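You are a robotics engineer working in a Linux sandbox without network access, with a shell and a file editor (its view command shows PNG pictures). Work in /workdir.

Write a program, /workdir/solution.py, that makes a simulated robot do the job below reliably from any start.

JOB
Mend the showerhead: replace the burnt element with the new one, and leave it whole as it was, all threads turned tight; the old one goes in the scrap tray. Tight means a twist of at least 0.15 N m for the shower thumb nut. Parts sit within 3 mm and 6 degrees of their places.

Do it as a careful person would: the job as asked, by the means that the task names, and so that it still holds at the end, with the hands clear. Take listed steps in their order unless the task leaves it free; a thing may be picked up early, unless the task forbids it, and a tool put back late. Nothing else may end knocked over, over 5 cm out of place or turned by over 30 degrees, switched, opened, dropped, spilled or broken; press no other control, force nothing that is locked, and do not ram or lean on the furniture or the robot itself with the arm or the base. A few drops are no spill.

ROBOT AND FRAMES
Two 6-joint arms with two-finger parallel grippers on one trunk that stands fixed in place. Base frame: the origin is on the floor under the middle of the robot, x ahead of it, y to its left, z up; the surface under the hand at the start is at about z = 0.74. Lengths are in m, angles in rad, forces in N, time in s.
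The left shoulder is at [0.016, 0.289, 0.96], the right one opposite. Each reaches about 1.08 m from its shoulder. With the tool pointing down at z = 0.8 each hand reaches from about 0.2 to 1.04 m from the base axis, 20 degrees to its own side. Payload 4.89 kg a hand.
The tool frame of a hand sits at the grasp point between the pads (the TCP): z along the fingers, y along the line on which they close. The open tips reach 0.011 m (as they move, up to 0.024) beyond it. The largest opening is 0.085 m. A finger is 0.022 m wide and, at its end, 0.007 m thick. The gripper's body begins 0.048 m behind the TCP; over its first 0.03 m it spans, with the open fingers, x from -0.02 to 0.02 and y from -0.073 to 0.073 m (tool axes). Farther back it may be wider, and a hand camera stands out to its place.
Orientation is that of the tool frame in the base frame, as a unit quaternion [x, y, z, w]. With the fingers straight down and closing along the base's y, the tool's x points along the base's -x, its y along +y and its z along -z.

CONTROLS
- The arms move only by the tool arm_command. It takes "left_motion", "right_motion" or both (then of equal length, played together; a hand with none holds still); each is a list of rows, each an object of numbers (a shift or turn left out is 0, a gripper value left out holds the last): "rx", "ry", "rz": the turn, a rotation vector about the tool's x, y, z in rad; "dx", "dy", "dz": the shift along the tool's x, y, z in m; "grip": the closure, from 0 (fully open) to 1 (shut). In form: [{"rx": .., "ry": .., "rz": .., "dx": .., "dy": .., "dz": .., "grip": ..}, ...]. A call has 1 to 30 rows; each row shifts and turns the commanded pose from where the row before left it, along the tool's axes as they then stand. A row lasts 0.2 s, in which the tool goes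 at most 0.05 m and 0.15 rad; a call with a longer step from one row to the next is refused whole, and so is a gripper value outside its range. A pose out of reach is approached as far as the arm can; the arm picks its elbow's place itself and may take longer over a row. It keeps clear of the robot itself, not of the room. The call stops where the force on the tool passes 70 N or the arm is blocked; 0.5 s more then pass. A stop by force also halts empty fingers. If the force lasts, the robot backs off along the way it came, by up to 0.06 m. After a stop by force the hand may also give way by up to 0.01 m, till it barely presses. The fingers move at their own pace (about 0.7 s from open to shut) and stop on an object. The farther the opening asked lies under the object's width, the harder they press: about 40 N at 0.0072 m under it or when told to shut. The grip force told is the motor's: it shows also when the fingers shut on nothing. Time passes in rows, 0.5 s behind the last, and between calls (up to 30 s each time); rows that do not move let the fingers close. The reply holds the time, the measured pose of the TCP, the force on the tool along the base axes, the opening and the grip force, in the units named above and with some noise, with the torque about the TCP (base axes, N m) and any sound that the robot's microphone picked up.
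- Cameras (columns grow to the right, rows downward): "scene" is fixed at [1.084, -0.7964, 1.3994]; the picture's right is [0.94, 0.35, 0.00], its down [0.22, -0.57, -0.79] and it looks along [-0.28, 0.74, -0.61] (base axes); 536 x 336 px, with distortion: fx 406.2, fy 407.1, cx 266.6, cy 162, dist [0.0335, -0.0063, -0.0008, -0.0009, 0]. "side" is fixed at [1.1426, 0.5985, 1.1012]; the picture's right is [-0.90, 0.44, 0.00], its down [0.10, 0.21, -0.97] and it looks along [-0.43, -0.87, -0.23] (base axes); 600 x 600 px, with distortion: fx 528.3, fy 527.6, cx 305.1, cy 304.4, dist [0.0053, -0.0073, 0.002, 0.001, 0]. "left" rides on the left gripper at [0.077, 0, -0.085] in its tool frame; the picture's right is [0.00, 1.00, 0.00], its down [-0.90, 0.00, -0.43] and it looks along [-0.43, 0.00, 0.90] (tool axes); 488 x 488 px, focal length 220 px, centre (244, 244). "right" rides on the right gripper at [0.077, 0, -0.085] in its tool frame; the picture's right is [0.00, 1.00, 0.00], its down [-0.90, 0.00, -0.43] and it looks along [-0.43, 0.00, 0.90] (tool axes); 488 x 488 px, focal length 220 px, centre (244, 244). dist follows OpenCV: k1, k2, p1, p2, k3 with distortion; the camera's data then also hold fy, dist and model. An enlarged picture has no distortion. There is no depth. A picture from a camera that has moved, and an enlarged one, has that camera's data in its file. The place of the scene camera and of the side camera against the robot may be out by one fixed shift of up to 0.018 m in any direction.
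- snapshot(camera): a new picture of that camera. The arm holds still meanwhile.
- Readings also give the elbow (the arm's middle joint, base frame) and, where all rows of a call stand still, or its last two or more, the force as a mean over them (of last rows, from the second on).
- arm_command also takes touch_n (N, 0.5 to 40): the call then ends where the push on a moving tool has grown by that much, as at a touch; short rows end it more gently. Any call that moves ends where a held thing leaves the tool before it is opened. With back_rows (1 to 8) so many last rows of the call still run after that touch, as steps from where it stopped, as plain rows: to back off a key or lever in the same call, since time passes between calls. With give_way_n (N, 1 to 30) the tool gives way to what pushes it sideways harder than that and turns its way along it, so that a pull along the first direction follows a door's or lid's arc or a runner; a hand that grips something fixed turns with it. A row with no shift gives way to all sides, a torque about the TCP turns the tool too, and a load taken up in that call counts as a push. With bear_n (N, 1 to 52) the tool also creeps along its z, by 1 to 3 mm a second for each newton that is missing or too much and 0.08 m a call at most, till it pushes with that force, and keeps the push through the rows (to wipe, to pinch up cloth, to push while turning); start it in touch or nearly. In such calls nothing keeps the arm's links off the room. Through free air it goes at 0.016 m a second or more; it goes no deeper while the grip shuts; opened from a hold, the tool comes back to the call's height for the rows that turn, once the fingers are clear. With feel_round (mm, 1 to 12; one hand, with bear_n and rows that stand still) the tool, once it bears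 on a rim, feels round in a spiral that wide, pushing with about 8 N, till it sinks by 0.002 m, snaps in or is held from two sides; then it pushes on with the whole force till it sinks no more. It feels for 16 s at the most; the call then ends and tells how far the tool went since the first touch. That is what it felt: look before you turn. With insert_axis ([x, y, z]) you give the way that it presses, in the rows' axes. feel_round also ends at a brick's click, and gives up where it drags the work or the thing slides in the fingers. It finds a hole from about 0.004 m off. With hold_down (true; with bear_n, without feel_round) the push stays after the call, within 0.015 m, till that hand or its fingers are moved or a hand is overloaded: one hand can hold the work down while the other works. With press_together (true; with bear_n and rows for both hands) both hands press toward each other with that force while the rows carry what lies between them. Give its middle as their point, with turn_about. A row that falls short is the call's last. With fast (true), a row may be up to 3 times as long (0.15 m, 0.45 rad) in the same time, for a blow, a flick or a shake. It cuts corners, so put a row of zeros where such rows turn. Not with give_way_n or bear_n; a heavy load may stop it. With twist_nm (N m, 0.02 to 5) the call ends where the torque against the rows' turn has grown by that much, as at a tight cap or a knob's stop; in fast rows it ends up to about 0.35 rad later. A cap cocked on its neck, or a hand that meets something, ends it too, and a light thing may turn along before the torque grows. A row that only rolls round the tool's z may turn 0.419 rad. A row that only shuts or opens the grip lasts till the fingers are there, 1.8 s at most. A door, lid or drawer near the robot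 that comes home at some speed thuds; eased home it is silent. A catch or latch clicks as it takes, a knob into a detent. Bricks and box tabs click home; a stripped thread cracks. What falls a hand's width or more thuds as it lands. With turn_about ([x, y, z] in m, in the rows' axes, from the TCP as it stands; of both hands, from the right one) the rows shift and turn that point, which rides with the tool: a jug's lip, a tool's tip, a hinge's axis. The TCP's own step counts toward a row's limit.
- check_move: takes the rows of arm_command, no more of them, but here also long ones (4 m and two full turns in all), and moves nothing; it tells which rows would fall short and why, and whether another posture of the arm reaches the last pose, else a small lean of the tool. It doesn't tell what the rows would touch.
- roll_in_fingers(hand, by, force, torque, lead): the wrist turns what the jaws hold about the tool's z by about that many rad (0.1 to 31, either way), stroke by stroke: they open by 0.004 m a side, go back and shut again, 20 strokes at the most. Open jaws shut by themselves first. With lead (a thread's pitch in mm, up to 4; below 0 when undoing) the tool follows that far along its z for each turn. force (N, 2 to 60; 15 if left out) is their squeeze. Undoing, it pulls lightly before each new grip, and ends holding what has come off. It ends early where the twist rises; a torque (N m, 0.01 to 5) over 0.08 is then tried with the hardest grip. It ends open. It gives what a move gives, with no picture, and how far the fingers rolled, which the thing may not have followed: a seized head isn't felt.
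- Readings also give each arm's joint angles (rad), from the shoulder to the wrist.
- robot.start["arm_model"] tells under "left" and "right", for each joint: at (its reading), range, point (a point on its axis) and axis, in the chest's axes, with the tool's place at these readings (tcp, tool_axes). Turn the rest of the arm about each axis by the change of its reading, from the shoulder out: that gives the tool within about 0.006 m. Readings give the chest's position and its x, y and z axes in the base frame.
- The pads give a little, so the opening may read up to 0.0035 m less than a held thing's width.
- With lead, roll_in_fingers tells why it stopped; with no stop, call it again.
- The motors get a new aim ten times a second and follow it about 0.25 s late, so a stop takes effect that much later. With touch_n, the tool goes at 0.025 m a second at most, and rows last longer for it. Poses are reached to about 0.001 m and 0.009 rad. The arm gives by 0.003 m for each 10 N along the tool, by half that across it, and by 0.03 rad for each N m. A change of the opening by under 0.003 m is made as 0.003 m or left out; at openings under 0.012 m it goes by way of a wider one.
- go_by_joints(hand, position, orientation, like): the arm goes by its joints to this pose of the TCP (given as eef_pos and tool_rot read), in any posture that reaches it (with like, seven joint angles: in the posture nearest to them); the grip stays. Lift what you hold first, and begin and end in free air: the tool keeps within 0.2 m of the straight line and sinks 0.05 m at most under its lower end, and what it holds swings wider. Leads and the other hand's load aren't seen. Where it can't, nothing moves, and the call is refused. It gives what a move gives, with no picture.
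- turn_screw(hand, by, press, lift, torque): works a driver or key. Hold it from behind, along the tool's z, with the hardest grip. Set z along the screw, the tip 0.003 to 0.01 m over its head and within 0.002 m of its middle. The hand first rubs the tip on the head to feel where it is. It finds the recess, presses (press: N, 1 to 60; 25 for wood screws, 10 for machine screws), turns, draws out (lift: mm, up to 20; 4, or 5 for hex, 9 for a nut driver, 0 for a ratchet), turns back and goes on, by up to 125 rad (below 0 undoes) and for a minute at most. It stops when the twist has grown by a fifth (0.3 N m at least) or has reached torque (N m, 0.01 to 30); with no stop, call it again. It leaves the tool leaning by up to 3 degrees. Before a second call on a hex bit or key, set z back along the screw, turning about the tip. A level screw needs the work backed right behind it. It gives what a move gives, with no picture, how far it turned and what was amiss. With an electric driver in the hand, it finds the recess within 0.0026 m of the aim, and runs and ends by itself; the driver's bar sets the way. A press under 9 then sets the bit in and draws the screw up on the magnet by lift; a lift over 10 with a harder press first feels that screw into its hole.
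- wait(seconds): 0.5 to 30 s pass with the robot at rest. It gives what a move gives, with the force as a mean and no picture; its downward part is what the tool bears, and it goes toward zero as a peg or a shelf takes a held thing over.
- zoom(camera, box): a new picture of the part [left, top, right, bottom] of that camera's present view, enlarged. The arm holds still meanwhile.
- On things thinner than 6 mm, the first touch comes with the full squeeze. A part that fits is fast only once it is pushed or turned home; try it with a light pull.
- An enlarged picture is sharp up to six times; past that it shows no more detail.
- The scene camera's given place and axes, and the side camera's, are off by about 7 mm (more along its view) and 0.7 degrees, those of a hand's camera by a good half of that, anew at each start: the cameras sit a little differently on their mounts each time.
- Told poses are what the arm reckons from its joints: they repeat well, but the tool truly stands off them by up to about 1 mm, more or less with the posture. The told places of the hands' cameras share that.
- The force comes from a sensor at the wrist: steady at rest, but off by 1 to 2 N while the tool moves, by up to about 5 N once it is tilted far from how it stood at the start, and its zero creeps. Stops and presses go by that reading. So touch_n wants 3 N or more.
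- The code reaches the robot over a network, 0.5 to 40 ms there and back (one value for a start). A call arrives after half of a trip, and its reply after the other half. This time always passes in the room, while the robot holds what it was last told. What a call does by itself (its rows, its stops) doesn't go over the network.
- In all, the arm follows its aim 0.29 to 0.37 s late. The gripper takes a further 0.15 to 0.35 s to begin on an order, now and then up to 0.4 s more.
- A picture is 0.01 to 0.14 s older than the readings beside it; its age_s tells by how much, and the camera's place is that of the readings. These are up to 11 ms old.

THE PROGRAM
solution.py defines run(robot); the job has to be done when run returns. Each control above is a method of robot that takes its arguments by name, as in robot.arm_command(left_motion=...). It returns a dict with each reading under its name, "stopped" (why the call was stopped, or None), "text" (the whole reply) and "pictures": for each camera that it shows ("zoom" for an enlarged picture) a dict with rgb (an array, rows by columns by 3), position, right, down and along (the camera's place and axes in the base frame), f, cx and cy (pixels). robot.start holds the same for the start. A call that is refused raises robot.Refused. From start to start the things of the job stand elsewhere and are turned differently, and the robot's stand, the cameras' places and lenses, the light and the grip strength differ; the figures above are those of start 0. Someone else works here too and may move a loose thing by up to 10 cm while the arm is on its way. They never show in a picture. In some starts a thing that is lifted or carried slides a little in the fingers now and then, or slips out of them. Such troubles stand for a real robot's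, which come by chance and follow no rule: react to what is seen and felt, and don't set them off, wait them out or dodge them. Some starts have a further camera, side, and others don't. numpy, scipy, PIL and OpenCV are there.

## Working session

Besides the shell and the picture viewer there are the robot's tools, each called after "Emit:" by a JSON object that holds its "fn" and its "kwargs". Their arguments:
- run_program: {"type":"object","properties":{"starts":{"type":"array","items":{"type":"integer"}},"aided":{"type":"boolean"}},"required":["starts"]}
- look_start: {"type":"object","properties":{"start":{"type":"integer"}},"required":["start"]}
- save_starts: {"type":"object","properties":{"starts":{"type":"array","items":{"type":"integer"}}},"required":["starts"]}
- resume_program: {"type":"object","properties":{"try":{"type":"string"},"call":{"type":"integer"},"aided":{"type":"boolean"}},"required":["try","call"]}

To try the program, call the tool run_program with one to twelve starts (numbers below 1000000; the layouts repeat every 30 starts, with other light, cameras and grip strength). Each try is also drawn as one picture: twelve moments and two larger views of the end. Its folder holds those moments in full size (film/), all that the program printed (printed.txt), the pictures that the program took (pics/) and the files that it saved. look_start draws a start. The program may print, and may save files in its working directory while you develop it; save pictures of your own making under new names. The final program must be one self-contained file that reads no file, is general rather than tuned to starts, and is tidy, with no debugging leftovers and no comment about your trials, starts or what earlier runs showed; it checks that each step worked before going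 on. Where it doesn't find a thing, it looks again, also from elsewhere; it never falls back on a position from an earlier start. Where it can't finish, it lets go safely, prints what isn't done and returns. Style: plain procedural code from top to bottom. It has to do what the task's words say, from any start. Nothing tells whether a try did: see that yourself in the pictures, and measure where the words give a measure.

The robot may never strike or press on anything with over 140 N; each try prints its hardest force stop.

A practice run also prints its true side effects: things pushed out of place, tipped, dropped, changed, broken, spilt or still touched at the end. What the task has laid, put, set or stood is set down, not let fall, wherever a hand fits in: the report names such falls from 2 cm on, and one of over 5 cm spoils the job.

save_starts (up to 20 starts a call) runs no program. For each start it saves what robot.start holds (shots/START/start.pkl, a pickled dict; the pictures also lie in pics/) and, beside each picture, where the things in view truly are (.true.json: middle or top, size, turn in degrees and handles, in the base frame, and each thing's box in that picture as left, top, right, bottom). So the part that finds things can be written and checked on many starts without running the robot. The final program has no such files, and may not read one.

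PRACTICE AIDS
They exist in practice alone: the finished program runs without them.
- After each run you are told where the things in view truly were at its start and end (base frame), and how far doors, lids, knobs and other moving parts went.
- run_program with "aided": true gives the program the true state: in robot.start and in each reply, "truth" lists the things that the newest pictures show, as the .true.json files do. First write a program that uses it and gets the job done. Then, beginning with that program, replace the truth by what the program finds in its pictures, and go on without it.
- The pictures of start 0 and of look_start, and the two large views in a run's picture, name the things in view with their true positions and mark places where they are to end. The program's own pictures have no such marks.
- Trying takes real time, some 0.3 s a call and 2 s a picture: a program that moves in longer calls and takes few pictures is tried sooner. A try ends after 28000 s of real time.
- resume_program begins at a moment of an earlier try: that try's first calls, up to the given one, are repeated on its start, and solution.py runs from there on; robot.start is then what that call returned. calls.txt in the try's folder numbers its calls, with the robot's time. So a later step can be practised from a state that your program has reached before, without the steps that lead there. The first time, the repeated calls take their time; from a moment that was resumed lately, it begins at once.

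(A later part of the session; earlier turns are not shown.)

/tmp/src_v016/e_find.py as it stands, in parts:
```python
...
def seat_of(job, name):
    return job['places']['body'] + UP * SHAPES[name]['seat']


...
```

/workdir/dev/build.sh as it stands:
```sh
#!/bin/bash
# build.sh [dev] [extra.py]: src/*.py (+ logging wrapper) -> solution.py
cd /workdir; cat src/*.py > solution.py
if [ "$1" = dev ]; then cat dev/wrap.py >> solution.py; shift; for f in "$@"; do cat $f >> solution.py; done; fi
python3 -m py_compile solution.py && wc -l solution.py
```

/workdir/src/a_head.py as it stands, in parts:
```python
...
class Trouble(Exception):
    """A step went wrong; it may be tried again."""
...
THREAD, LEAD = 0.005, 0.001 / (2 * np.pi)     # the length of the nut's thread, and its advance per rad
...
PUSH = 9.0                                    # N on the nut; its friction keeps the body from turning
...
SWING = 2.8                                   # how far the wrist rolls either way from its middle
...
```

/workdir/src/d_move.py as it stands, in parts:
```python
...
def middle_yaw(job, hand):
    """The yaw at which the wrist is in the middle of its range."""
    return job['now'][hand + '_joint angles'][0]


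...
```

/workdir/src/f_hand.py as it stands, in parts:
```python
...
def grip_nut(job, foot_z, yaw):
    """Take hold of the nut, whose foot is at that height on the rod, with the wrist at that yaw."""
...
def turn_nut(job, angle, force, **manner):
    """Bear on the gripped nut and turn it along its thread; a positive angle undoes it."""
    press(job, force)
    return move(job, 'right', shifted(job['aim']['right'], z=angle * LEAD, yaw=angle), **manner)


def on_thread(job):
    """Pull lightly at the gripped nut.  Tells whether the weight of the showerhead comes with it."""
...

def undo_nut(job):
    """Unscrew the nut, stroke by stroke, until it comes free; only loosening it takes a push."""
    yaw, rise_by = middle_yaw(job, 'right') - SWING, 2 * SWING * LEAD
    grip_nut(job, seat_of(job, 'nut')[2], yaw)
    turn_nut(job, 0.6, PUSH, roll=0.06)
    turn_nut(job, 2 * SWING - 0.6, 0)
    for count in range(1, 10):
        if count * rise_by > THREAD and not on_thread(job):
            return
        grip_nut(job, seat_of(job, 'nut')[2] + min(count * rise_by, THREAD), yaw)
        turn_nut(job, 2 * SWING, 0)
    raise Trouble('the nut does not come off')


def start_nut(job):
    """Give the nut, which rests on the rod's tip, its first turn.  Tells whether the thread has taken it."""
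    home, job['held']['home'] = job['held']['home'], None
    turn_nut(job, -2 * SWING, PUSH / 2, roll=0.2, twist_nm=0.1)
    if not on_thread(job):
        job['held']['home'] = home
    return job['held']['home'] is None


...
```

```bash
cd /workdir; ls runs | tail -40 | tr '\n' ' '; echo; grep -n "take off the nut" -B60 runs/016_start3/log.txt | cut -c1-200 | head -70
```

```text
015_start10 015_start11 015_start31 015_start33 015_start34 015_start35 015_start37 015_start38 015_start39 015_start40 015_start41 015_start8 016_start1 016_start10 016_start12 016_start19 016_start2 016_start3 016_start4 016_start5 016_start6 016_start7 016_start8 016_start9 017_start1 017_start10 017_start4 017_start5 018_start1 018_start3 018_start4 018_start5 019_start31 019_start32 019_start33 019_start34 019_start35 019_start37 019_start38 019_start39 
8-  13.3 c9 arm 1 r [ 864.8 -199.1  911. ] [-89.9   0.1] F [-0.2  0.1  0.1] Mz 0.0 gap 0.0 f 30.4
9-  14.2 c10 go_ 0 r [ 864.8 -199.   911.1] [-89.8   0. ] F [0.  0.2 0.2] Mz 0.0 gap 0.0 f 30.7
10-  16.8 c11 arm 12 touch_n r [ 864.9 -198.9  891. ] [-89.8   0. ] F [-0.5 -0.1  1.3] Mz 0.02 gap 0.0 f 30.7 stopped in row 10 (right hand): the force on the tool changed by as much as was asked; the
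11-  18.1 c12 arm 8 touch_n r [ 864.9 -198.9  891. ] [-89.8   0. ] F [-0.3 -0.3  0.9] Mz 0.01 gap 0.0 f 30.9 stopped in row 4 (right hand): the force on the tool changed by as much as was asked; the c
12-  20.2 c13 arm 2 r [ 864.9 -198.7  903.1] [-89.8   0. ] F [-0.3 -0.1 -0.3] Mz -0.01 gap 0.0846 f 0.0
13-  21.6 c14 arm 3 r [ 864.7 -198.7  902.9] [-137.7   -0. ] F [-0.3 -0.4 -0.2] Mz 0.0 gap 0.0846 f 0.0
14-  22.5 c15 go_ 0 r [ 864.7 -198.6  902.9] [-137.5   -0. ] F [-0.2 -0.3 -0.3] Mz 0.0 gap 0.0846 f 0.0
15-  22.5 c16   fit rose q 0.86 [ 865.  -197.1  780.8] moved [ 0.2  1.7 -0.9] yaw 5.2 tilt 0.1 err [-1.  -0.1 -1.2] yaw 95 tilt 0 t 0.3
16-  25.1 c17 arm 8 r [ 864.6 -198.7  902.8] [45.8  0. ] F [ 0.1 -0.1 -0.4] Mz 0.0 gap 0.0846 f 0.1
17-  26.0 c18 go_ 0 r [ 864.6 -198.7  902.8] [45.6  0. ] F [ 0.4 -0.2 -0.5] Mz -0.01 gap 0.0846 f 0.1
18-  26.0 c19   fit rose q 0.84 [ 868.6 -198.1  781.1] moved [ 3.8  0.8 -0.6] yaw 5.2 tilt 0.3 err [ 2.6 -1.1 -0.9] yaw 95 tilt 0 t 0.3
19-  30.4 c20 arm 17 r [ 844.8 -278.7  957.7] [-90.    0.1] F [-0.2  0.2 -0.1] Mz 0.0 gap 0.0846 f 0.0
20-  31.3 c21 go_ 0 r [ 844.9 -278.7  957.7] [-89.8   0.1] F [ 0.   0.5 -0.3] Mz 0.0 gap 0.0846 f 0.1
21-  31.3 c22   fit rose q 1.00 [ 865.4 -199.   780.8] moved [ 0.6 -0.2 -0.9] yaw 5.2 tilt 0.1 err [-0.6 -2.  -1.2] yaw 95 tilt 0 t 0.3
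22-  32.9 c23 arm 3 r [ 864.8 -198.6  902.9] [-89.8   0. ] F [0.2 0.  0.2] Mz 0.02 gap 0.0846 f 0.0
23-  33.8 c24 go_ 0 r [ 864.7 -198.5  902.6] [-89.8   0.1] F [ 0.  -0.1 -0.1] Mz 0.02 gap 0.0846 f 0.0
24-  33.8 c25   fit rose q 0.86 [ 865.2 -198.8  780.8] moved [ 0.3  0.1 -0.9] yaw 5.2 tilt 0.1 err [-0.8 -1.8 -1.2] yaw 95 tilt 0 t 0.3
25-  33.8    fix [ 1.1  0.3 -1.2  4.3  2.1 -2.1] [ 866.7 -197.7  781.7] rms 0.23 level 0.7477
26-  33.8 ## done: measure the showerhead
27-  33.8 ## done: find the scrap tray
28-  37.3 c26 arm 12 r [ 760.1 -149.8 1156.7] [-0.1 -0.1] F [ 0.1 -0.3  0. ] Mz -0.01 gap 0.0846 f 0.0
29-  38.2 c27 go_ 0 r [ 760.3 -149.6 1157.9] [-0.2 -0.1] F [-0.4 -0.2 -0.2] Mz -0.01 gap 0.0846 f 0.1
30-  41.5 c29 arm 12 r [ 866.3 -197.7  903.7] [-90.1   0.3] F [-0.3  0.   0.1] Mz 0.02 gap 0.0846 f 0.0
31-  42.4 c30 go_ 0 r [ 866.5 -197.7  902.5] [-90.    0.3] F [-0.1  0.   0.1] Mz 0.02 gap 0.0846 f 0.1
32-  42.4 c31   fit rose q 0.86 [ 866.8 -197.9  781.7] moved [ 0.1 -0.2 -0. ] yaw 5.3 tilt 0.0 err [ 0.8 -0.9 -0.3] yaw 95 tilt 0 t 0.0
33-  42.4 c32   fit nut q 0.73 [ 867.  -197.8  850.7] moved [0.2 0.1 0. ] yaw -9.3 tilt 0.0 err [ 1.  -0.8 -0.3] yaw 95 tilt 0 t 0.2
34-  44.2 c33 arm 1 r [ 866.5 -197.7  902.5] [-90.    0.3] F [-0.4 -0.3  0.2] Mz 0.02 gap 0.048 f 0.1
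35-  45.5 c34 arm 3 r [ 866.8 -197.7  902.8] [-154.3    0. ] F [ 0.4 -0.2  0. ] Mz 0.01 gap 0.048 f 0.0
36-  46.4 c35 go_ 0 r [ 866.8 -197.7  902.6] [-154.3    0. ] F [ 0.2  0.1 -0.3] Mz 0.01 gap 0.048 f 0.1
37-  47.3 c36 arm 1 r [ 866.8 -197.8  892. ] [-154.3    0. ] F [ 0.  -0.1  0.2] Mz 0.01 gap 0.048 f 0.0
38-  48.8 c37 arm 4 touch_n r [ 866.9 -197.4  876.4] [-154.3    0. ] F [-0.2 -0.4  0.5] Mz 0.01 gap 0.048 f 0.0
39-  51.0 c38 arm 1 r [ 866.9 -197.4  876.5] [-154.3    0. ] F [-0.3 -0.1  0.4] Mz -0.01 gap 0.0293 f 41.0
40-  52.0 c39 arm 2 r [ 867.  -197.4  876.4] [-154.3    0.1] F [-1.5 -0.5  7.8] Mz -0.01 gap 0.0293 f 41.1
41-  55.5 c40 arm 14 r [ 866.9 -198.1  877.1] [166.2   0.2] F [ 1.5 -0.6  5.8] Mz -0.02 gap 0.0293 f 40.4
42-  60.9 c41 arm 17 r [ 866.7 -197.9  877.3] [-154.6   -0.2] F [-0.6  0.8  0.1] Mz -0.01 gap 0.0296 f 40.2
43-  62.0 c42 arm 2 r [ 866.7 -197.9  877.3] [-154.6   -0.2] F [-1.1 -0.9  6.9] Mz 0.02 gap 0.0296 f 41.2
44-  65.6 c43 arm 14 r [ 867.1 -197.9  878.5] [166.3   0. ] F [-1.2  0.4  5.5] Mz -0.03 gap 0.0296 f 41.3
45-  71.1 c44 arm 17 r [ 866.6 -198.1  879.2] [-154.3   -0. ] F [ 0.4 -0.1  0.8] Mz -0.01 gap 0.0296 f 40.5
46-  72.2 c45 arm 2 r [ 866.6 -198.2  879.2] [-154.2    0. ] F [-1.1 -0.8  7.7] Mz 0.02 gap 0.0296 f 41.0
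47-  75.7 c46 arm 14 r [ 866.8 -197.8  880.1] [166.4   0. ] F [-0.7 -0.7  5.8] Mz -0.03 gap 0.0296 f 40.9
48-  81.2 c47 arm 17 r [ 866.7 -198.   880.3] [-154.3   -0.1] F [ 0.6 -0.4  0.1] Mz -0.02 gap 0.03 f 40.8
49-  82.3 c48 arm 2 r [ 866.7 -198.   880.3] [-154.2   -0. ] F [-1.2 -0.8  7.2] Mz 0.0 gap 0.03 f 40.7
50-  85.8 c49 arm 14 r [ 866.7 -198.   881.2] [166.3  -0.1] F [-1.3 -0.5  7.7] Mz -0.02 gap 0.03 f 40.1
51-  91.1 c50 arm 17 r [ 866.8 -198.2  881.2] [-154.6   -0.2] F [ 0.6 -1.   0.5] Mz -0.02 gap 0.03 f 40.7
52-  92.2 c51 arm 2 r [ 866.8 -198.2  881.1] [-154.6   -0.2] F [-1.5 -0.6  7.4] Mz -0.03 gap 0.03 f 41.2
53-  95.7 c52 arm 14 r [ 866.7 -198.2  882.1] [166.4  -0.1] F [-0.4 -0.5  5.5] Mz -0.02 gap 0.03 f 40.9
54- 101.0 c53 arm 17 r [ 866.7 -198.1  882.6] [-154.3    0. ] F [ 0.1 -1.   0.6] Mz -0.02 gap 0.0296 f 40.8
55- 102.1 c54 arm 2 r [ 866.7 -198.1  882.5] [-154.3    0.1] F [-1.2 -0.8  7.3] Mz -0.02 gap 0.0296 f 41.1
56- 105.6 c55 arm 14 r [ 867.  -197.7  883. ] [166.6   0.1] F [-0.7 -0.6  5.4] Mz 0.0 gap 0.0296 f 40.7
57- 106.9 c56 arm 3 r [ 866.8 -197.8  888.3] [166.7   0.1] F [ 0.2 -0.4  0. ] Mz -0.01 gap 0.0296 f 41.1
58- 108.0 c57 arm 2 r [ 867.2 -197.7  904.7] [166.7   0.1] F [ 0.6  0.1 -0.1] Mz -0.01 gap 0.0296 f 40.6
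59- 114.7 c58 arm 30 r [698.7  38.  904.6] [-73.7  -0.1] F [0.5 0.  0.2] Mz 0.0 gap 0.0296 f 40.6
60- 115.8 c59 arm 2 r [687.7  54.1 904.5] [-90.2  -0.1] F [ 0.3 -0.3 -0.3] Mz 0.0 gap 0.0296 f 40.4
61- 116.7 c60 go_ 0 r [688.3  54.6 902.6] [-90.2  -0.1] F [ 0.1  0.  -0.4] Mz 0.01 gap 0.0296 f 41.1
62- 118.1 c61 arm 3 r [688.5  54.6 791.3] [-90.2  -0.1] F [ 0.   0.1 -0.1] Mz 0.03 gap 0.0296 f 40.8
63- 120.3 c62 arm 8 touch_n r [688.4  54.9 775.3] [-90.2  -0.1] F [0.  0.  1.7] Mz 0.02 gap 0.0296 f 40.6 stopped in row 8 (right hand): the force on the tool changed by as much as was asked; the comm
64- 122.0 c63 arm 1 r [688.4  54.9 775.3] [-90.2  -0.1] F [ 0.4 -0.1  0.5] Mz 0.02 gap 0.0484 f 0.1
65- 123.5 c64 arm 4 r [687.9  54.5 902.7] [-90.2  -0.1] F [0.1 0.3 0.1] Mz 0.01 gap 0.0484 f 0.1
66- 124.4 c65 go_ 0 r [687.9  54.5 902.5] [-90.2  -0.1] F [ 0.4  0.4 -0.4] Mz 0.0 gap 0.0484 f 0.0
67- 124.4 c66   fit nut q 0.67 [688.5  55.1 747.7] moved [ 0.1  0.6 -0. ] yaw 9.1 tilt 0.0 err [ 0.5  0.1 -0.3] yaw -36 tilt 0 t 0.2
68: 124.4 ## done: take off the nut
```

```bash
cd /workdir; diff /tmp/src_v016/f_hand.py src/f_hand.py | head -150; cat dev/x_drop.py; cat dev/show.py dev/vis.py
```

```text
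36c36
<     if lower(job, hand, tcp[2], step=0.005) > tcp[2] + 0.002 and lower(job, hand, tcp[2]) > tcp[2] + 0.002:
---
>     if lower(job, hand, tcp[2], step=0.005) > tcp[2] + 0.002:
39c39
<     move(job, hand, shape.get('squeeze', 0.0))
---
>     move(job, hand, 0.0)
59a60,61
>     if held['name'] == 'washer':               # the grip squeezes it out of shape
>         return 0.0
61,62c63
<     span, slack = (0.002, SQUASHED) if 'squeeze' in SHAPES[held['name']] else (0.01, IN_HAND)
<     found = measure(job, held['hand'], held['name'], before, axes, span, slack)
---
>     found = measure(job, held['hand'], held['name'], before, axes, 0.01, IN_HAND)
82,83c83
<     if lower(job, hand, tcp[2] - 0.004) > tcp[2] + 0.003:
<         lower(job, hand, tcp[2] - 0.004)
---
>     lower(job, hand, tcp[2] - 0.008)
113a114,119
> def ease(job):
>     """The aim at which the right hand stays where it is and presses no more."""
>     aim = job['aim']['right']
>     return np.r_[aim[:2], pose(job, 'right')[0][2], aim[3:]]
> 
> 
115a122
>     foot = np.r_[job['places']['body'][:2], foot_z]
117c124
<         grasp(job, 'right', 'nut', np.r_[job['places']['body'][:2], foot_z], np.eye(3), None, (yaw, 0.0))
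---
>         grasp(job, 'right', 'nut', foot, np.eye(3), None, (yaw, 0.0))
119,121c126,129
<     held, job['held'], aim = job['held'], None, job['aim']['right']
<     eased = np.r_[aim[:2], pose(job, 'right')[0][2], aim[3:]]
<     move(job, 'right', eased, 0.039, np.r_[aim[:2], foot_z + held['foot'][2], yaw, 0.0], 0.0)
---
>     held, job['held'] = job['held'], None
>     move(job, 'right', ease(job), 0.039, np.r_[ease(job)[:3], yaw, 0.0])
>     job['aim']['right'] = ease(job)
>     move(job, 'right', np.r_[ease(job)[:2], foot_z + held['foot'][2], yaw, 0.0], 0.0)
126,130c134,137
< def stroke(job, turn):
<     """Press on the gripped nut and turn it; a positive turn undoes it.  Tells whether it met its seat."""
<     press(job, 8)
<     goal = shifted(job['aim']['right'], z=turn * LEAD, yaw=turn)
<     return move(job, 'right', goal) if turn > 0 else move(job, 'right', goal, roll=0.1, twist_nm=0.1)
---
> def turn_nut(job, angle, force, **manner):
>     """Bear on the gripped nut and turn it along its thread; a positive angle undoes it."""
>     press(job, force)
>     return move(job, 'right', shifted(job['aim']['right'], z=angle * LEAD, yaw=angle), **manner)
135,136c142
<     aim = job['aim']['right']
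<     eased = np.r_[aim[:2], pose(job, 'right')[0][2], aim[3:]]
---
>     eased = ease(job)
145,150c151,157
<     """Unscrew the nut, stroke by stroke, until it comes free."""
<     yaw = middle_yaw(job, 'right') - SWING
<     for count in range(10):
<         grip_nut(job, seat_of(job, 'nut')[2] + min(count * 2 * SWING * LEAD, THREAD), yaw)
<         stroke(job, 2 * SWING)
<         if (count + 1) * 2 * SWING * LEAD > THREAD and not on_thread(job):
---
>     """Unscrew the nut, stroke by stroke, until it comes free; only loosening it takes a push."""
>     yaw, rise_by = middle_yaw(job, 'right') - SWING, 2 * SWING * LEAD
>     grip_nut(job, seat_of(job, 'nut')[2], yaw)
>     turn_nut(job, 0.6, PUSH, roll=0.06)
>     turn_nut(job, 2 * SWING - 0.6, 0)
>     for count in range(1, 10):
>         if count * rise_by > THREAD and not on_thread(job):
151a159,160
>         grip_nut(job, seat_of(job, 'nut')[2] + min(count * rise_by, THREAD), yaw)
>         turn_nut(job, 2 * SWING, 0)
158c167
<     stroke(job, -2 * SWING)
---
>     turn_nut(job, -2 * SWING, PUSH / 2, roll=0.2, twist_nm=0.1)
167c176
<     yaw = middle_yaw(job, 'right') + SWING
---
>     seat, yaw = seat_of(job, 'nut')[2], middle_yaw(job, 'right') + SWING
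169,170c178,179
<         grip_nut(job, seat_of(job, 'nut')[2] + max(THREAD - count * 2 * SWING * LEAD, 0.0), yaw)
<         if stroke(job, -2 * SWING):
---
>         grip_nut(job, seat + max(THREAD - count * 2 * SWING * LEAD, 0.0), yaw)
>         if turn_nut(job, -2 * SWING, PUSH, roll=0.1, twist_nm=0.08):
174,178c183,188
<     if job['aim']['right'][3] < yaw - 2 * SWING + 0.3:
<         grip_nut(job, seat_of(job, 'nut')[2], yaw)
<     for count in range(40):
<         press(job, 18 + count / 3)
<         move(job, 'right', shifted(job['aim']['right'], yaw=-0.007))
---
>     if job['aim']['right'][3] < yaw - 2 * SWING + 0.9:
>         grip_nut(job, seat, yaw)
>     for _ in range(22):
>         turn_nut(job, -0.04, PUSH, roll=0.021)
>         if held_pose(job)[0][2] < seat - 0.01:
>             raise Trouble('the fingers slide down the nut')

# forced drops at take-off: where do parts end?
def _run(robot):
    job = begin(robot); seed = int(abs(robot.start['pictures']['right']['rgb'].astype(int).sum())); rng = np.random.default_rng(seed)
    attempt(job, calibrate); attempt(job, find_tray)
    def truth(name):
        travel(job, 'right', job['places']['body'] - [0, .077, 0], z=job['level'] + .2)
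        look_at(job, 'right', job['places']['body'] + [0, 0, .08], .1); t = _TRUE.get(_NAMES[name]); b = job['places']['body']
        if not t: call(job, 'snapshot', camera='right'); t = _TRUE.get(_NAMES[name])
        _print(name, 'c%d' % _J['n'], t and 'at %s z %s tilt %s' % ((np.array(t['centre'][:2]) - b[:2]) * 1e3, t['foot_top_z'], t['tilt']))
        return t
    for name in ['nut', 'washer', 'rose', 'spreader']:
        for k in range(3):
            if name == 'nut' and k == 0: find_on_rod(job, name); undo_nut(job)
            elif name == 'nut': grasp(job, 'right', name, np.r_[t['centre'][:2], t['foot_top_z'][0]], np.eye(3), None)
            else: grasp(job, 'right', name, seat_of(job, name), np.eye(3), None)
            d = rng.normal(0, .002 + .001 * k, 2)
            if name == 'rose' and seed % 2: set_down(job, spot); break
            move(job, 'right', shifted(job['aim']['right'], z=0.045), step=0.015); move(job, 'right', shifted(job['aim']['right'], *d))
            release(job, 'right'); _print('   offset', d * 1e3); t = truth(name)
            if not t or t['tilt'] > 3 or np.linalg.norm(np.array(t['centre'][:2]) - job['places']['body'][:2]) > .004: break
        else:
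            if name == 'nut': grasp(job, 'right', name, np.r_[t['centre'][:2], t['foot_top_z'][0]], np.eye(3), None); lift(job); set_down(job, job['tray'])
            else: attempt(job, take_off, name)
        if name in job['fitted'] and name in ('rose', 'spreader') and not (name == 'rose' and seed % 2): return
        job['fitted'] = [n for n in job['fitted'] if n != name]
        if name == 'washer': spot = free_spot(job, 'rose')
from vis import *
# show.py run n n n ... [run n n ...]
ims=[];lab=[]
for a in sys.argv[1:]:
    if '_' in a: F={e['n']:e for e in fits_of(a)}; continue
    e=F[int(a)]; v=view_of(e)
    if e['fits']:
        f=e['fits'][-1]; ims.append(overlay(v,f['name'],*f['result'][:2])); lab.append(f"{e['run']} {a} {f['name']} q{f['result'][2]:.2f}")
    else: ims.append(Image.fromarray(v['picture']['rgb'])); lab.append(a)
mont(ims,'m.png',4,0,lab)
import pickle, json, time, sys
from PIL import Image
from mont import mont
import glob
for _f in sorted(glob.glob('/workdir/src/*.py')): exec(compile(open(_f).read(), _f, 'exec'))
np.set_printoptions(precision=4,suppress=True,linewidth=170)
def load(f):
    p=json.load(open(f+'.json')); p={k:(np.array(v) if isinstance(v,list) else v) for k,v in p.items()}
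    p['rgb']=np.array(Image.open(f+'.png').convert('RGB')); return p
def overlay(view,name,foot,axes,scale=1):
    im=cv2.resize(view['picture']['rgb'],None,fx=scale,fy=scale,interpolation=cv2.INTER_CUBIC)
    if name=='rose': P=HOLES
    else:
        sh=SHAPES[name]; E=sh['keys'] if name=='nut' else np.r_[sh['rings'],sh.get('keys',np.zeros((0,6)))]
        P,_=visible_edges(view,name,E,foot,axes)
    for u in project(view,P@axes.T+foot): cv2.circle(im,tuple(int(q) for q in (u+0.5)*scale),1,(0,255,0),-1)
    return Image.fromarray(im)
def yawof(a): return np.degrees(np.arctan2(a[1,0],a[0,0]))
def tiltof(a): return np.degrees(np.arccos(min(1,a[2,2])))
import os
def fits_of(run):
    F=pickle.load(open(f'/workdir/runs/{run}/fits.pkl','rb'))
    files=sorted(f for f in glob.glob(f'/workdir/runs/{run}/pics/*.png') if not os.path.basename(f).startswith('000_'))
    files.sort(key=lambda f:int(os.path.basename(f).split('_')[0]))
    assert len(files)==len(F),(len(files),len(F))
    for e,f in zip(F,files): e['file']=f; e['run']=run
    return F
def view_of(e):
    pic=dict(e['pic'],rgb=np.array(Image.open(e['file']).convert('RGB')))
    return make_view(pic,e['fix'],[finger_blocker(*e['pose'],e['gap'])])
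```

```bash
cd /workdir; sed -n 38,75p runs/018_start4/log.txt | cut -c1-220; ls runs/018_start4; grep -i "body" runs/019_start3*/printed.txt | head
```

```text
  53.4 c39 arm 2 r [ 753.1 -148.5  876.6] [-149.1   -0.1] F [-1.8 -0.7  8. ] Mz 0.01 gap 0.0296 f 44.3
  56.9 c40 arm 14 r [ 753.1 -149.   877.4] [171.4  -0.1] F [ 0.9 -1.3  7.4] Mz -0.04 gap 0.0296 f 43.5
  62.2 c41 arm 17 r [ 753.1 -148.7  878.3] [-149.5   -0.2] F [ 0.  -0.6 -0.1] Mz -0.03 gap 0.0296 f 43.7
  63.3 c42 arm 2 r [ 753.2 -148.7  878.3] [-149.5   -0.2] F [-1.6 -0.9  7.9] Mz -0.03 gap 0.0296 f 43.9
  66.8 c43 arm 14 r [ 753.2 -148.9  879.2] [171.1  -0.1] F [-1.  -0.6  7.5] Mz -0.03 gap 0.0296 f 43.7
  72.1 c44 arm 17 r [ 753.2 -148.6  878.8] [-149.6   -0.1] F [-0.3  0.5  0.6] Mz -0.02 gap 0.0293 f 44.1
  73.2 c45 arm 2 r [ 753.2 -148.6  878.8] [-149.6   -0.1] F [-1.2 -0.2  5.8] Mz -0.03 gap 0.0293 f 43.8
  76.7 c46 arm 14 r [ 753.2 -148.9  879.7] [171.1  -0. ] F [ 1.3 -0.5  5.4] Mz -0.01 gap 0.0293 f 44.1
  82.4 c47 arm 17 r [ 753.  -148.6  880.9] [-149.6   -0.1] F [ 0.5 -0.4  0.7] Mz -0.02 gap 0.0293 f 44.0
  83.5 c48 arm 2 r [ 753.1 -148.6  880.9] [-149.6    0. ] F [-1.3 -0.4  7.6] Mz -0.03 gap 0.0293 f 44.0
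  87.1 c49 arm 14 r [ 753.1 -148.6  882. ] [171.3   0. ] F [-1.1 -0.2  6. ] Mz -0.01 gap 0.0293 f 44.1
  94.3 c50 arm 30 r [ 752.8 -148.9  883.9] [-53.1  -0.1] F [ 0.3  0.2 -0.1] Mz 0.01 gap 0.0389 f 0.0
  98.6 c51 arm 13 r [ 752.7 -148.9  884. ] [-149.5   -0.2] F [ 0.3 -0.7  0. ] Mz -0.03 gap 0.0299 f 43.6
  99.7 c52 arm 2 r [ 752.8 -148.9  884. ] [-149.5   -0.1] F [-1.3 -0.8  7.7] Mz 0.0 gap 0.0299 f 44.2
 103.2 c53 arm 14 r [ 752.7 -148.5  885. ] [171.4  -0.1] F [-1.8 -0.7  7.9] Mz -0.03 gap 0.0299 f 44.0
 110.3 c54 arm 30 r [ 752.3 -149.   886.7] [-53.1  -0.1] F [ 1.  -1.  -0.1] Mz 0.04 gap 0.0391 f 0.1
 114.6 c55 arm 13 r [ 753.3 -149.8  886.2] [-149.3   -0. ] F [ 1.6 -2.6  1.8] Mz 0.04 gap 0.0293 f 44.3
 115.5 c56 arm 1 r [ 753.4 -149.8  886.1] [-149.3   -0. ] F [ 2.5 -1.7  8.1] Mz 0.0 gap 0.0293 f 43.9
 119.0 c57 arm 14 r [ 752.7 -148.3  883.4] [171.6  -0.1] F [-0.1 -0.1 -0.5] Mz 0.01 gap 0.0287 f 43.9
 120.3 c58 arm 3 r [ 752.4 -148.5  891.2] [171.6  -0.1] F [ 0.4  0.2 -0.7] Mz -0.02 gap 0.0287 f 43.9
 121.4 c59 arm 2 r [ 752.5 -148.4  907.4] [171.6   0. ] F [-0.2  0.5 -0.3] Mz -0.02 gap 0.0287 f 44.1
 128.1 c60 arm 30 r [795.2 -11.5 907.2] [-66.   -0.3] F [-0.1  0.2 -0.2] Mz 0.0 gap 0.0287 f 43.6
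 129.4 c61 arm 3 r [799.5   1.9 907.2] [-89.8   0.1] F [ 0.  -0.1 -0.5] Mz -0.01 gap 0.0287 f 43.7
 130.4 c62 go_ 0 r [799.8   2.5 902.6] [-89.8   0.1] F [0.5 0.2 0. ] Mz 0.01 gap 0.0287 f 43.5
 131.7 c63 arm 3 r [800.2   2.5 791.4] [-89.8   0.1] F [-0.2  0.4 -0.4] Mz 0.0 gap 0.0287 f 43.5
 133.9 c64 arm 8 touch_n r [799.9   2.5 774.2] [-89.8   0.1] F [-0.4  0.4  0.7] Mz 0.01 gap 0.0287 f 43.6 stopped in row 8 (right hand): the force on the tool changed by as much as was asked; the commanded pose now lies 
 135.4 c65 arm 1 r [799.9   2.5 774.2] [-89.8   0.1] F [-0.1  0.3 -0.4] Mz 0.01 gap 0.0484 f 0.1
 136.9 c66 arm 4 r [799.9   2.6 902.3] [-89.8   0.1] F [-0.3 -0.2 -0.2] Mz 0.0 gap 0.0484 f 0.0
 137.8 c67 go_ 0 r [800.    2.5 902.4] [-89.8   0.1] F [-0.2  0.  -0.4] Mz 0.0 gap 0.0484 f 0.0
 137.8 c68   fit nut q 0.75 [799.8 -10.4 747.7] moved [ -0.2 -12.5  -0. ] yaw -1.6 tilt 0.0 err [-0.2  0.6 -0.3] yaw -17 tilt 0 t 0.3
 141.3 c69 arm 12 r [ 759.9 -149.6 1157.1] [-0.1 -0.2] F [-0.2 -0.3 -0.2] Mz 0.01 gap 0.0484 f 0.2
 142.2 c70 go_ 0 r [ 760.  -149.5 1157.3] [-0.2 -0.2] F [ 0.1  0.  -0.1] Mz 0.0 gap 0.0484 f 0.0
 145.5 c72 arm 12 r [ 752.7 -148.8  903.1] [-90.2  -0.2] F [ 0.   0.2 -0.2] Mz -0.01 gap 0.0484 f 0.1
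 146.4 c73 go_ 0 r [ 752.8 -148.9  903.2] [-90.2  -0.2] F [-0.1  0.5  0. ] Mz -0.01 gap 0.0484 f 0.1
 146.4 c74   fit rose q 0.06 [ 759.2 -142.7  781.7] moved [ 6.5  6.  -0. ] yaw 20.9 tilt 0.0 err [-6.8  2.3 -0.3] yaw 112 tilt 0 t 0.1
 146.4 c75   fit body q 0.18 [ 765.7 -145.2  747.7] moved [13.1  3.6  0. ] yaw 59.0 tilt 0.0  t 0.3
 149.9 c76 arm 12 r [ 759.2 -149.9 1157. ] [-0.1 -0. ] F [-0.2  0.3 -0.1] Mz -0.01 gap 0.0484 f 0.1
 150.9 c77 go_ 0 r [ 759.3 -149.9 1157. ] [-0.1 -0. ] F [ 0.1  0.2 -0.4] Mz -0.02 gap 0.0484 f 0.1
calls.txt
film
film.png
fits.pkl
log.txt
pics
printed.txt
solution.py
```

```bash
cd /workdir; python3 - <<'E'
import re
s=open('src/f_hand.py').read()
a=s.index('def undo_nut'); b=s.index('def start_nut')
s=s[:a]+'''def undo_nut(job):
    """Unscrew the nut, stroke by stroke, until it comes free; near the thread's end the push is light."""
    yaw, rise_by = middle_yaw(job, 'right') - SWING, 2 * SWING * LEAD
    for count in range(10):
        last = (count + 1) * rise_by > THREAD
        grip_nut(job, seat_of(job, 'nut')[2] + min(count * rise_by, THREAD), yaw)
        turn_nut(job, 2 * SWING, PUSH / 2 if last else PUSH, roll=0.4 if count else 0.2)
        if last and not on_thread(job):
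            return
    raise Trouble('the nut does not come off')


'''+s[b:]
open('src/f_hand.py','w').write(s)
E
dev/build.sh dev; cp -r src /tmp/src_v020
```

```text
1148 solution.py
```

Emit:
{"fn": "run_program", "kwargs": {"starts": [30,31,33,35,38,41,43,44,45,46,47,48], "aided": true}}

```text
start 30: the program ran to its end; ended at 648 s after 397 calls; force stops 0; side effects: none; picture: runs/020_start30/film.png
truly, at the start (base frame, m): showerhead body middle [0.86, -0.097, 0.802], turned 105.0 degrees; new element middle [0.822, -0.428, 0.764], turned 159.0 degrees; spray rose middle [0.869, -0.133, 0.814], turned 105.0 degrees; red sealing washer middle [0.869, -0.133, 0.848], turned 105.0 degrees; shower thumb nut middle [0.869, -0.133, 0.859], turned 105.0 degrees; shower scrap top [0.735, 0.09, 0.752], turned 90.0 degrees; showerhead leaflet middle [0.548, -0.112, 0.873], turned 90.0 degrees; scrap tray middle [0.735, 0.09, 0.759], turned 90.0 degrees; repair board middle [0.82, -0.2, 0.744], turned 90.0 degrees
truly, at the end (base frame, m): showerhead body middle [0.861, -0.098, 0.802], turned 104.0 degrees; new element middle [0.869, -0.134, 0.794], turned -76.0 degrees; spray rose middle [0.87, -0.134, 0.814], turned 104.0 degrees; red sealing washer middle [0.87, -0.134, 0.848], turned 114.0 degrees; shower thumb nut middle [0.87, -0.134, 0.859], turned -122.0 degrees; burnt element middle [0.735, 0.089, 0.768], turned -91.0 degrees; shower scrap top [0.735, 0.09, 0.752], turned 90.0 degrees
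end at 648.3 calls 397

start 31: the program ran to its end; ended at 277 s after 194 calls; force stops 0; side effects: none; picture: runs/020_start31/film.png
truly, at the start (base frame, m): showerhead body middle [0.867, -0.155, 0.802], turned 110.0 degrees; new element middle [0.648, -0.348, 0.764], turned -20.0 degrees; spray rose middle [0.88, -0.19, 0.814], turned 110.0 degrees; red sealing washer middle [0.88, -0.19, 0.848], turned 110.0 degrees; shower thumb nut middle [0.88, -0.19, 0.859], turned 110.0 degrees; shower scrap top [0.695, 0.154, 0.752], turned 89.0 degrees; showerhead leaflet middle [0.503, -0.15, 0.873], turned 90.0 degrees; scrap tray middle [0.695, 0.154, 0.759], turned 89.0 degrees
truly, at the end (base frame, m): showerhead body middle [0.868, -0.155, 0.802], turned 110.0 degrees; new element middle [0.648, -0.348, 0.764], turned -20.0 degrees; spray rose middle [0.883, -0.189, 0.817], turned 113.0 degrees; red sealing washer middle [0.678, 0.042, 0.75], turned 112.0 degrees; shower thumb nut middle [0.7, -0.434, 0.756], turned -21.0 degrees; shower scrap top [0.695, 0.154, 0.752], turned 89.0 degrees; showerhead leaflet middle [0.503, -0.15, 0.873], turned 90.0 degrees
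[168] trouble: the rose is not between the fingers
[204] trouble: the body was not found
[238] trouble: the body was not found
[271] trouble: the body was not found
[277] not done: take off the rose; take off the spreader; take off the chamber; take off the burnt element; fit the new element; fit the chamber; fit the spreader; fit the rose; fit the washer; fit the nut; tighten the nut; check that it is whole; scrap the burnt element
end at 276.7 calls 194

start 33: the program ran to its end; ended at 741 s after 481 calls; force stops 0; side effects: none; picture: runs/020_start33/film.png
truly, at the start (base frame, m): showerhead body middle [0.863, -0.16, 0.802], turned 95.0 degrees; new element middle [0.754, -0.134, 0.764], turned -29.0 degrees; spray rose middle [0.866, -0.197, 0.814], turned 95.0 degrees; shower thumb nut middle [0.866, -0.197, 0.859], turned 95.0 degrees; shower scrap top [0.693, 0.204, 0.752], turned 90.0 degrees; scrap tray middle [0.693, 0.204, 0.759], turned 90.0 degrees; showerhead leaflet middle [0.501, -0.085, 0.873], turned 89.0 degrees
truly, at the end (base frame, m): showerhead body middle [0.864, -0.16, 0.802], turned 95.0 degrees; new element middle [0.867, -0.196, 0.794], turned 94.0 degrees; spray rose middle [0.867, -0.196, 0.814], turned 112.0 degrees; red sealing washer middle [0.867, -0.196, 0.848], turned 135.0 degrees; shower thumb nut middle [0.867, -0.196, 0.859], turned -129.0 degrees; burnt element middle [0.695, 0.203, 0.768], turned 89.0 degrees; shower scrap top [0.693, 0.204, 0.752], turned 90.0 degrees
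[436] trouble: the rose does not go onto the rod
[454] trouble: the rose is not between the fingers
end at 741.1 calls 481

start 35: the program ran to its end; ended at 593 s after 422 calls; force stops 0; side effects: none; picture: runs/020_start35/film.png
truly, at the start (base frame, m): showerhead body middle [0.768, -0.227, 0.802], turned 117.0 degrees; new element middle [0.713, -0.388, 0.764], turned -58.0 degrees; spray rose middle [0.785, -0.26, 0.814], turned 117.0 degrees; red sealing washer middle [0.785, -0.26, 0.848], turned 117.0 degrees; shower thumb nut middle [0.785, -0.26, 0.859], turned 117.0 degrees; shower scrap top [0.737, 0.055, 0.752], turned 91.0 degrees; scrap tray middle [0.737, 0.055, 0.759], turned 91.0 degrees; showerhead leaflet middle [0.547, -0.217, 0.873], turned 91.0 degrees; repair board middle [0.824, -0.235, 0.744], turned 91.0 degrees
truly, at the end (base frame, m): showerhead body middle [0.769, -0.227, 0.802], turned 118.0 degrees; new element middle [0.786, -0.259, 0.794], turned 118.0 degrees; spray rose middle [0.786, -0.26, 0.814], turned 117.0 degrees; red sealing washer middle [0.786, -0.259, 0.848], turned 112.0 degrees; shower thumb nut middle [0.695, -0.37, 0.762], turned 149.0 degrees; burnt element middle [0.737, 0.054, 0.768], turned -91.0 degrees; shower scrap top [0.737, 0.055, 0.752], turned 91.0 degrees; showerhead leaflet middle [0.547, -0.217, 0.873], turned 91.0 degrees
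[449] trouble: the nut is not between the fingers
[496] trouble: the nut was not found
[544] trouble: the nut was not found
[587] trouble: the nut was not found
[593] not done: fit the nut; tighten the nut; check that it is whole; scrap the burnt element
end at 592.6 calls 422

start 38: the program ran to its end; ended at 593 s after 390 calls; force stops 0; side effects: none; picture: runs/020_start38/film.png
truly, at the start (base frame, m): showerhead body middle [0.852, -0.162, 0.802], turned 66.0 degrees; new element middle [0.719, -0.24, 0.764], turned 81.0 degrees; spray rose middle [0.837, -0.196, 0.814], turned 66.0 degrees; red sealing washer middle [0.837, -0.196, 0.848], turned 66.0 degrees; shower thumb nut middle [0.837, -0.196, 0.859], turned 66.0 degrees; shower scrap top [0.696, 0.038, 0.752], turned 90.0 degrees; showerhead leaflet middle [0.503, -0.25, 0.873], turned 90.0 degrees; scrap tray middle [0.696, 0.038, 0.759], turned 90.0 degrees; repair board middle [0.781, -0.252, 0.744], turned 90.0 degrees; red t-shirt middle [0.824, 0.308, 0.772], its own corners (two of the hem, then the upper outer ends) [[0.842, 0.316, 0.761], [0.821, 0.322, 0.741], [0.805, 0.247, 0.741], [0.8, 0.412, 0.747]], the middle of its top edge [0.761, 0.311, 0.741], 19% lying open
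truly, at the end (base frame, m): showerhead body middle [0.853, -0.163, 0.802], turned 66.0 degrees; new element middle [0.839, -0.197, 0.794], turned 67.0 degrees; spray rose middle [0.839, -0.198, 0.814], turned 67.0 degrees; red sealing washer middle [0.839, -0.197, 0.848], turned 68.0 degrees; shower thumb nut middle [0.838, -0.197, 0.859], turned -154.0 degrees; burnt element middle [0.696, 0.04, 0.768], turned 87.0 degrees; shower scrap top [0.697, 0.038, 0.752], turned 90.0 degrees; showerhead leaflet middle [0.503, -0.25, 0.873], turned 90.0 degrees
end at 593.3 calls 390

start 41: the program ran to its end; ended at 562 s after 393 calls; force stops 0; side effects: none; picture: runs/020_start41/film.png
truly, at the start (base frame, m): showerhead body middle [0.832, -0.113, 0.802], turned 95.0 degrees; new element middle [0.786, -0.303, 0.764], turned -17.0 degrees; spray rose middle [0.835, -0.149, 0.814], turned 95.0 degrees; red sealing washer middle [0.835, -0.149, 0.848], turned 95.0 degrees; shower thumb nut middle [0.835, -0.149, 0.859], turned 95.0 degrees; shower scrap top [0.688, 0.125, 0.752], turned 91.0 degrees; scrap tray middle [0.688, 0.125, 0.759], turned 91.0 degrees; showerhead leaflet middle [0.503, -0.15, 0.873], turned 90.0 degrees; repair board middle [0.78, -0.163, 0.744], turned 91.0 degrees
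truly, at the end (base frame, m): showerhead body middle [0.832, -0.113, 0.802], turned 95.0 degrees; new element middle [0.836, -0.15, 0.794], turned 95.0 degrees; spray rose middle [0.837, -0.15, 0.814], turned 95.0 degrees; red sealing washer middle [0.837, -0.15, 0.855], turned 97.0 degrees; shower thumb nut middle [0.71, -0.354, 0.756], turned -41.0 degrees; burnt element middle [0.688, 0.126, 0.768], turned 90.0 degrees; shower scrap top [0.688, 0.125, 0.752], turned 91.0 degrees; showerhead leaflet middle [0.503, -0.15, 0.873], turned 90.0 degrees
[297] trouble: the new element is not between the fingers
[471] trouble: the washer is not seen on its seat
[499] trouble: the washer was not found
[528] trouble: the washer was not found
[557] trouble: the washer was not found
[562] not done: fit the washer; fit the nut; tighten the nut; check that it is whole; scrap the burnt element
end at 562.3 calls 393

start 43: the program ran to its end; ended at 629 s after 401 calls; force stops 0; side effects: none; picture: runs/020_start43/film.png
truly, at the start (base frame, m): showerhead body middle [0.862, -0.187, 0.802], turned 79.0 degrees; new element middle [0.705, -0.278, 0.764], turned 43.0 degrees; spray rose middle [0.855, -0.223, 0.814], turned 79.0 degrees; red sealing washer middle [0.855, -0.223, 0.848], turned 79.0 degrees; shower thumb nut middle [0.855, -0.223, 0.859], turned 79.0 degrees; shower scrap top [0.747, 0.099, 0.752], turned 91.0 degrees; showerhead leaflet middle [0.548, -0.208, 0.873], turned 91.0 degrees; scrap tray middle [0.747, 0.099, 0.759], turned 91.0 degrees
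truly, at the end (base frame, m): showerhead body middle [0.862, -0.187, 0.802], turned 77.0 degrees; new element middle [0.853, -0.223, 0.794], turned 78.0 degrees; spray rose middle [0.853, -0.223, 0.814], turned 76.0 degrees; red sealing washer middle [0.854, -0.222, 0.848], turned 72.0 degrees; shower thumb nut middle [0.854, -0.223, 0.859], turned -147.0 degrees; burnt element middle [0.747, 0.1, 0.768], turned 90.0 degrees; shower scrap top [0.747, 0.1, 0.752], turned 91.0 degrees; showerhead leaflet middle [0.548, -0.208, 0.873], turned 91.0 degrees
end at 628.5 calls 401

start 44: the program ran to its end; ended at 654 s after 414 calls; force stops 0; side effects: none; picture: runs/020_start44/film.png
truly, at the start (base frame, m): showerhead body middle [0.851, -0.133, 0.802], turned 41.0 degrees; new element middle [0.708, -0.233, 0.764], turned -59.0 degrees; spray rose middle [0.823, -0.158, 0.814], turned 41.0 degrees; red sealing washer middle [0.823, -0.158, 0.848], turned 41.0 degrees; shower thumb nut middle [0.823, -0.158, 0.859], turned 41.0 degrees; shower scrap top [0.696, 0.126, 0.752], turned 91.0 degrees; scrap tray middle [0.696, 0.126, 0.759], turned 91.0 degrees; showerhead leaflet middle [0.503, -0.15, 0.873], turned 90.0 degrees
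truly, at the end (base frame, m): showerhead body middle [0.851, -0.134, 0.802], turned 39.0 degrees; new element middle [0.822, -0.157, 0.794], turned 40.0 degrees; spray rose middle [0.822, -0.158, 0.814], turned 35.0 degrees; red sealing washer middle [0.822, -0.158, 0.848], turned 40.0 degrees; shower thumb nut middle [0.822, -0.158, 0.859], turned 170.0 degrees; burnt element middle [0.695, 0.127, 0.768], turned 89.0 degrees; shower scrap top [0.697, 0.126, 0.752], turned 91.0 degrees; showerhead leaflet middle [0.503, -0.15, 0.873], turned 90.0 degrees
[397] trouble: the rose is not between the fingers
end at 654.0 calls 414

start 45: the program ran to its end; ended at 632 s after 424 calls; force stops 0; side effects: none; picture: runs/020_start45/film.png
truly, at the start (base frame, m): showerhead body middle [0.826, -0.236, 0.802], turned 97.0 degrees; new element middle [0.686, -0.395, 0.764], turned 79.0 degrees; spray rose middle [0.83, -0.273, 0.814], turned 97.0 degrees; red sealing washer middle [0.83, -0.273, 0.848], turned 97.0 degrees; shower thumb nut middle [0.83, -0.273, 0.859], turned 97.0 degrees; shower scrap top [0.691, 0.089, 0.752], turned 90.0 degrees; showerhead leaflet middle [0.503, -0.2, 0.873], turned 90.0 degrees; scrap tray middle [0.691, 0.089, 0.759], turned 90.0 degrees
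truly, at the end (base frame, m): showerhead body middle [0.828, -0.236, 0.802], turned 97.0 degrees; new element middle [0.833, -0.272, 0.794], turned 97.0 degrees; spray rose middle [0.833, -0.272, 0.814], turned 97.0 degrees; red sealing washer middle [0.833, -0.273, 0.848], turned 100.0 degrees; shower thumb nut middle [0.832, -0.273, 0.859], turned -128.0 degrees; burnt element middle [0.692, 0.09, 0.768], turned 90.0 degrees; shower scrap top [0.691, 0.089, 0.752], turned 90.0 degrees; showerhead leaflet middle [0.503, -0.2, 0.873], turned 90.0 degrees
[318] trouble: the chamber is not between the fingers
[426] trouble: the washer is not between the fingers
end at 632.0 calls 424

start 46: the program ran to its end; ended at 641 s after 430 calls; force stops 0; side effects: none; picture: runs/020_start46/film.png
truly, at the start (base frame, m): showerhead body middle [0.882, -0.198, 0.802], turned 38.0 degrees; new element middle [0.707, -0.355, 0.764], turned -111.0 degrees; spray rose middle [0.853, -0.221, 0.814], turned 38.0 degrees; red sealing washer middle [0.853, -0.221, 0.848], turned 38.0 degrees; shower thumb nut middle [0.853, -0.221, 0.859], turned 38.0 degrees; shower scrap top [0.735, 0.09, 0.752], turned 90.0 degrees; showerhead leaflet middle [0.553, -0.2, 0.873], turned 90.0 degrees; scrap tray middle [0.735, 0.09, 0.759], turned 90.0 degrees
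truly, at the end (base frame, m): showerhead body middle [0.883, -0.198, 0.802], turned 38.0 degrees; new element middle [0.854, -0.222, 0.794], turned -143.0 degrees; spray rose middle [0.853, -0.221, 0.814], turned 38.0 degrees; red sealing washer middle [0.854, -0.221, 0.848], turned 39.0 degrees; shower thumb nut middle [0.854, -0.221, 0.859], turned 175.0 degrees; burnt element middle [0.735, 0.09, 0.768], turned 89.0 degrees; shower scrap top [0.735, 0.091, 0.752], turned 90.0 degrees; showerhead leaflet middle [0.553, -0.2, 0.873], turned 90.0 degrees
[338] trouble: the chamber is not seen in the fingers as it was taken
end at 641.1 calls 430

start 47: the program ran to its end; ended at 603 s after 404 calls; force stops 0; side effects: none; picture: runs/020_start47/film.png
truly, at the start (base frame, m): showerhead body middle [0.837, -0.239, 0.802], turned 35.0 degrees; new element middle [0.761, -0.404, 0.764], turned -89.0 degrees; spray rose middle [0.806, -0.26, 0.814], turned 35.0 degrees; red sealing washer middle [0.806, -0.26, 0.848], turned 35.0 degrees; shower thumb nut middle [0.806, -0.26, 0.859], turned 35.0 degrees; shower scrap top [0.687, 0.097, 0.752], turned 90.0 degrees; showerhead leaflet middle [0.503, -0.2, 0.873], turned 90.0 degrees; scrap tray middle [0.687, 0.097, 0.759], turned 90.0 degrees; repair board middle [0.772, -0.193, 0.744], turned 90.0 degrees
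truly, at the end (base frame, m): showerhead body middle [0.835, -0.237, 0.802], turned 34.0 degrees; new element middle [0.805, -0.258, 0.794], turned -145.0 degrees; spray rose middle [0.804, -0.258, 0.814], turned 34.0 degrees; red sealing washer middle [0.804, -0.257, 0.848], turned 28.0 degrees; shower thumb nut middle [0.804, -0.258, 0.859], turned 168.0 degrees; burnt element middle [0.687, 0.097, 0.768], turned 90.0 degrees; shower scrap top [0.688, 0.097, 0.752], turned 90.0 degrees; showerhead leaflet middle [0.503, -0.2, 0.873], turned 90.0 degrees
end at 603.0 calls 404

start 48: the program ran to its end; ended at 618 s after 396 calls; force stops 0; side effects: none; picture: runs/020_start48/film.png
truly, at the start (base frame, m): showerhead body middle [0.8, -0.145, 0.802], turned 126.0 degrees; new element middle [0.721, -0.31, 0.764], turned 90.0 degrees; spray rose middle [0.822, -0.175, 0.814], turned 126.0 degrees; red sealing washer middle [0.822, -0.175, 0.848], turned 126.0 degrees; shower thumb nut middle [0.822, -0.175, 0.859], turned 126.0 degrees; shower scrap top [0.694, 0.18, 0.752], turned 90.0 degrees; scrap tray middle [0.694, 0.18, 0.759], turned 90.0 degrees; showerhead leaflet middle [0.504, -0.148, 0.873], turned 88.0 degrees
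truly, at the end (base frame, m): showerhead body middle [0.805, -0.145, 0.802], turned 125.0 degrees; new element middle [0.827, -0.175, 0.794], turned 125.0 degrees; spray rose middle [0.827, -0.175, 0.814], turned 125.0 degrees; red sealing washer middle [0.826, -0.175, 0.848], turned 123.0 degrees; shower thumb nut middle [0.826, -0.175, 0.859], turned -94.0 degrees; burnt element middle [0.696, 0.18, 0.768], turned -91.0 degrees; shower scrap top [0.695, 0.18, 0.752], turned 90.0 degrees; showerhead leaflet middle [0.504, -0.148, 0.873], turned 88.0 degrees
end at 618.1 calls 396
```

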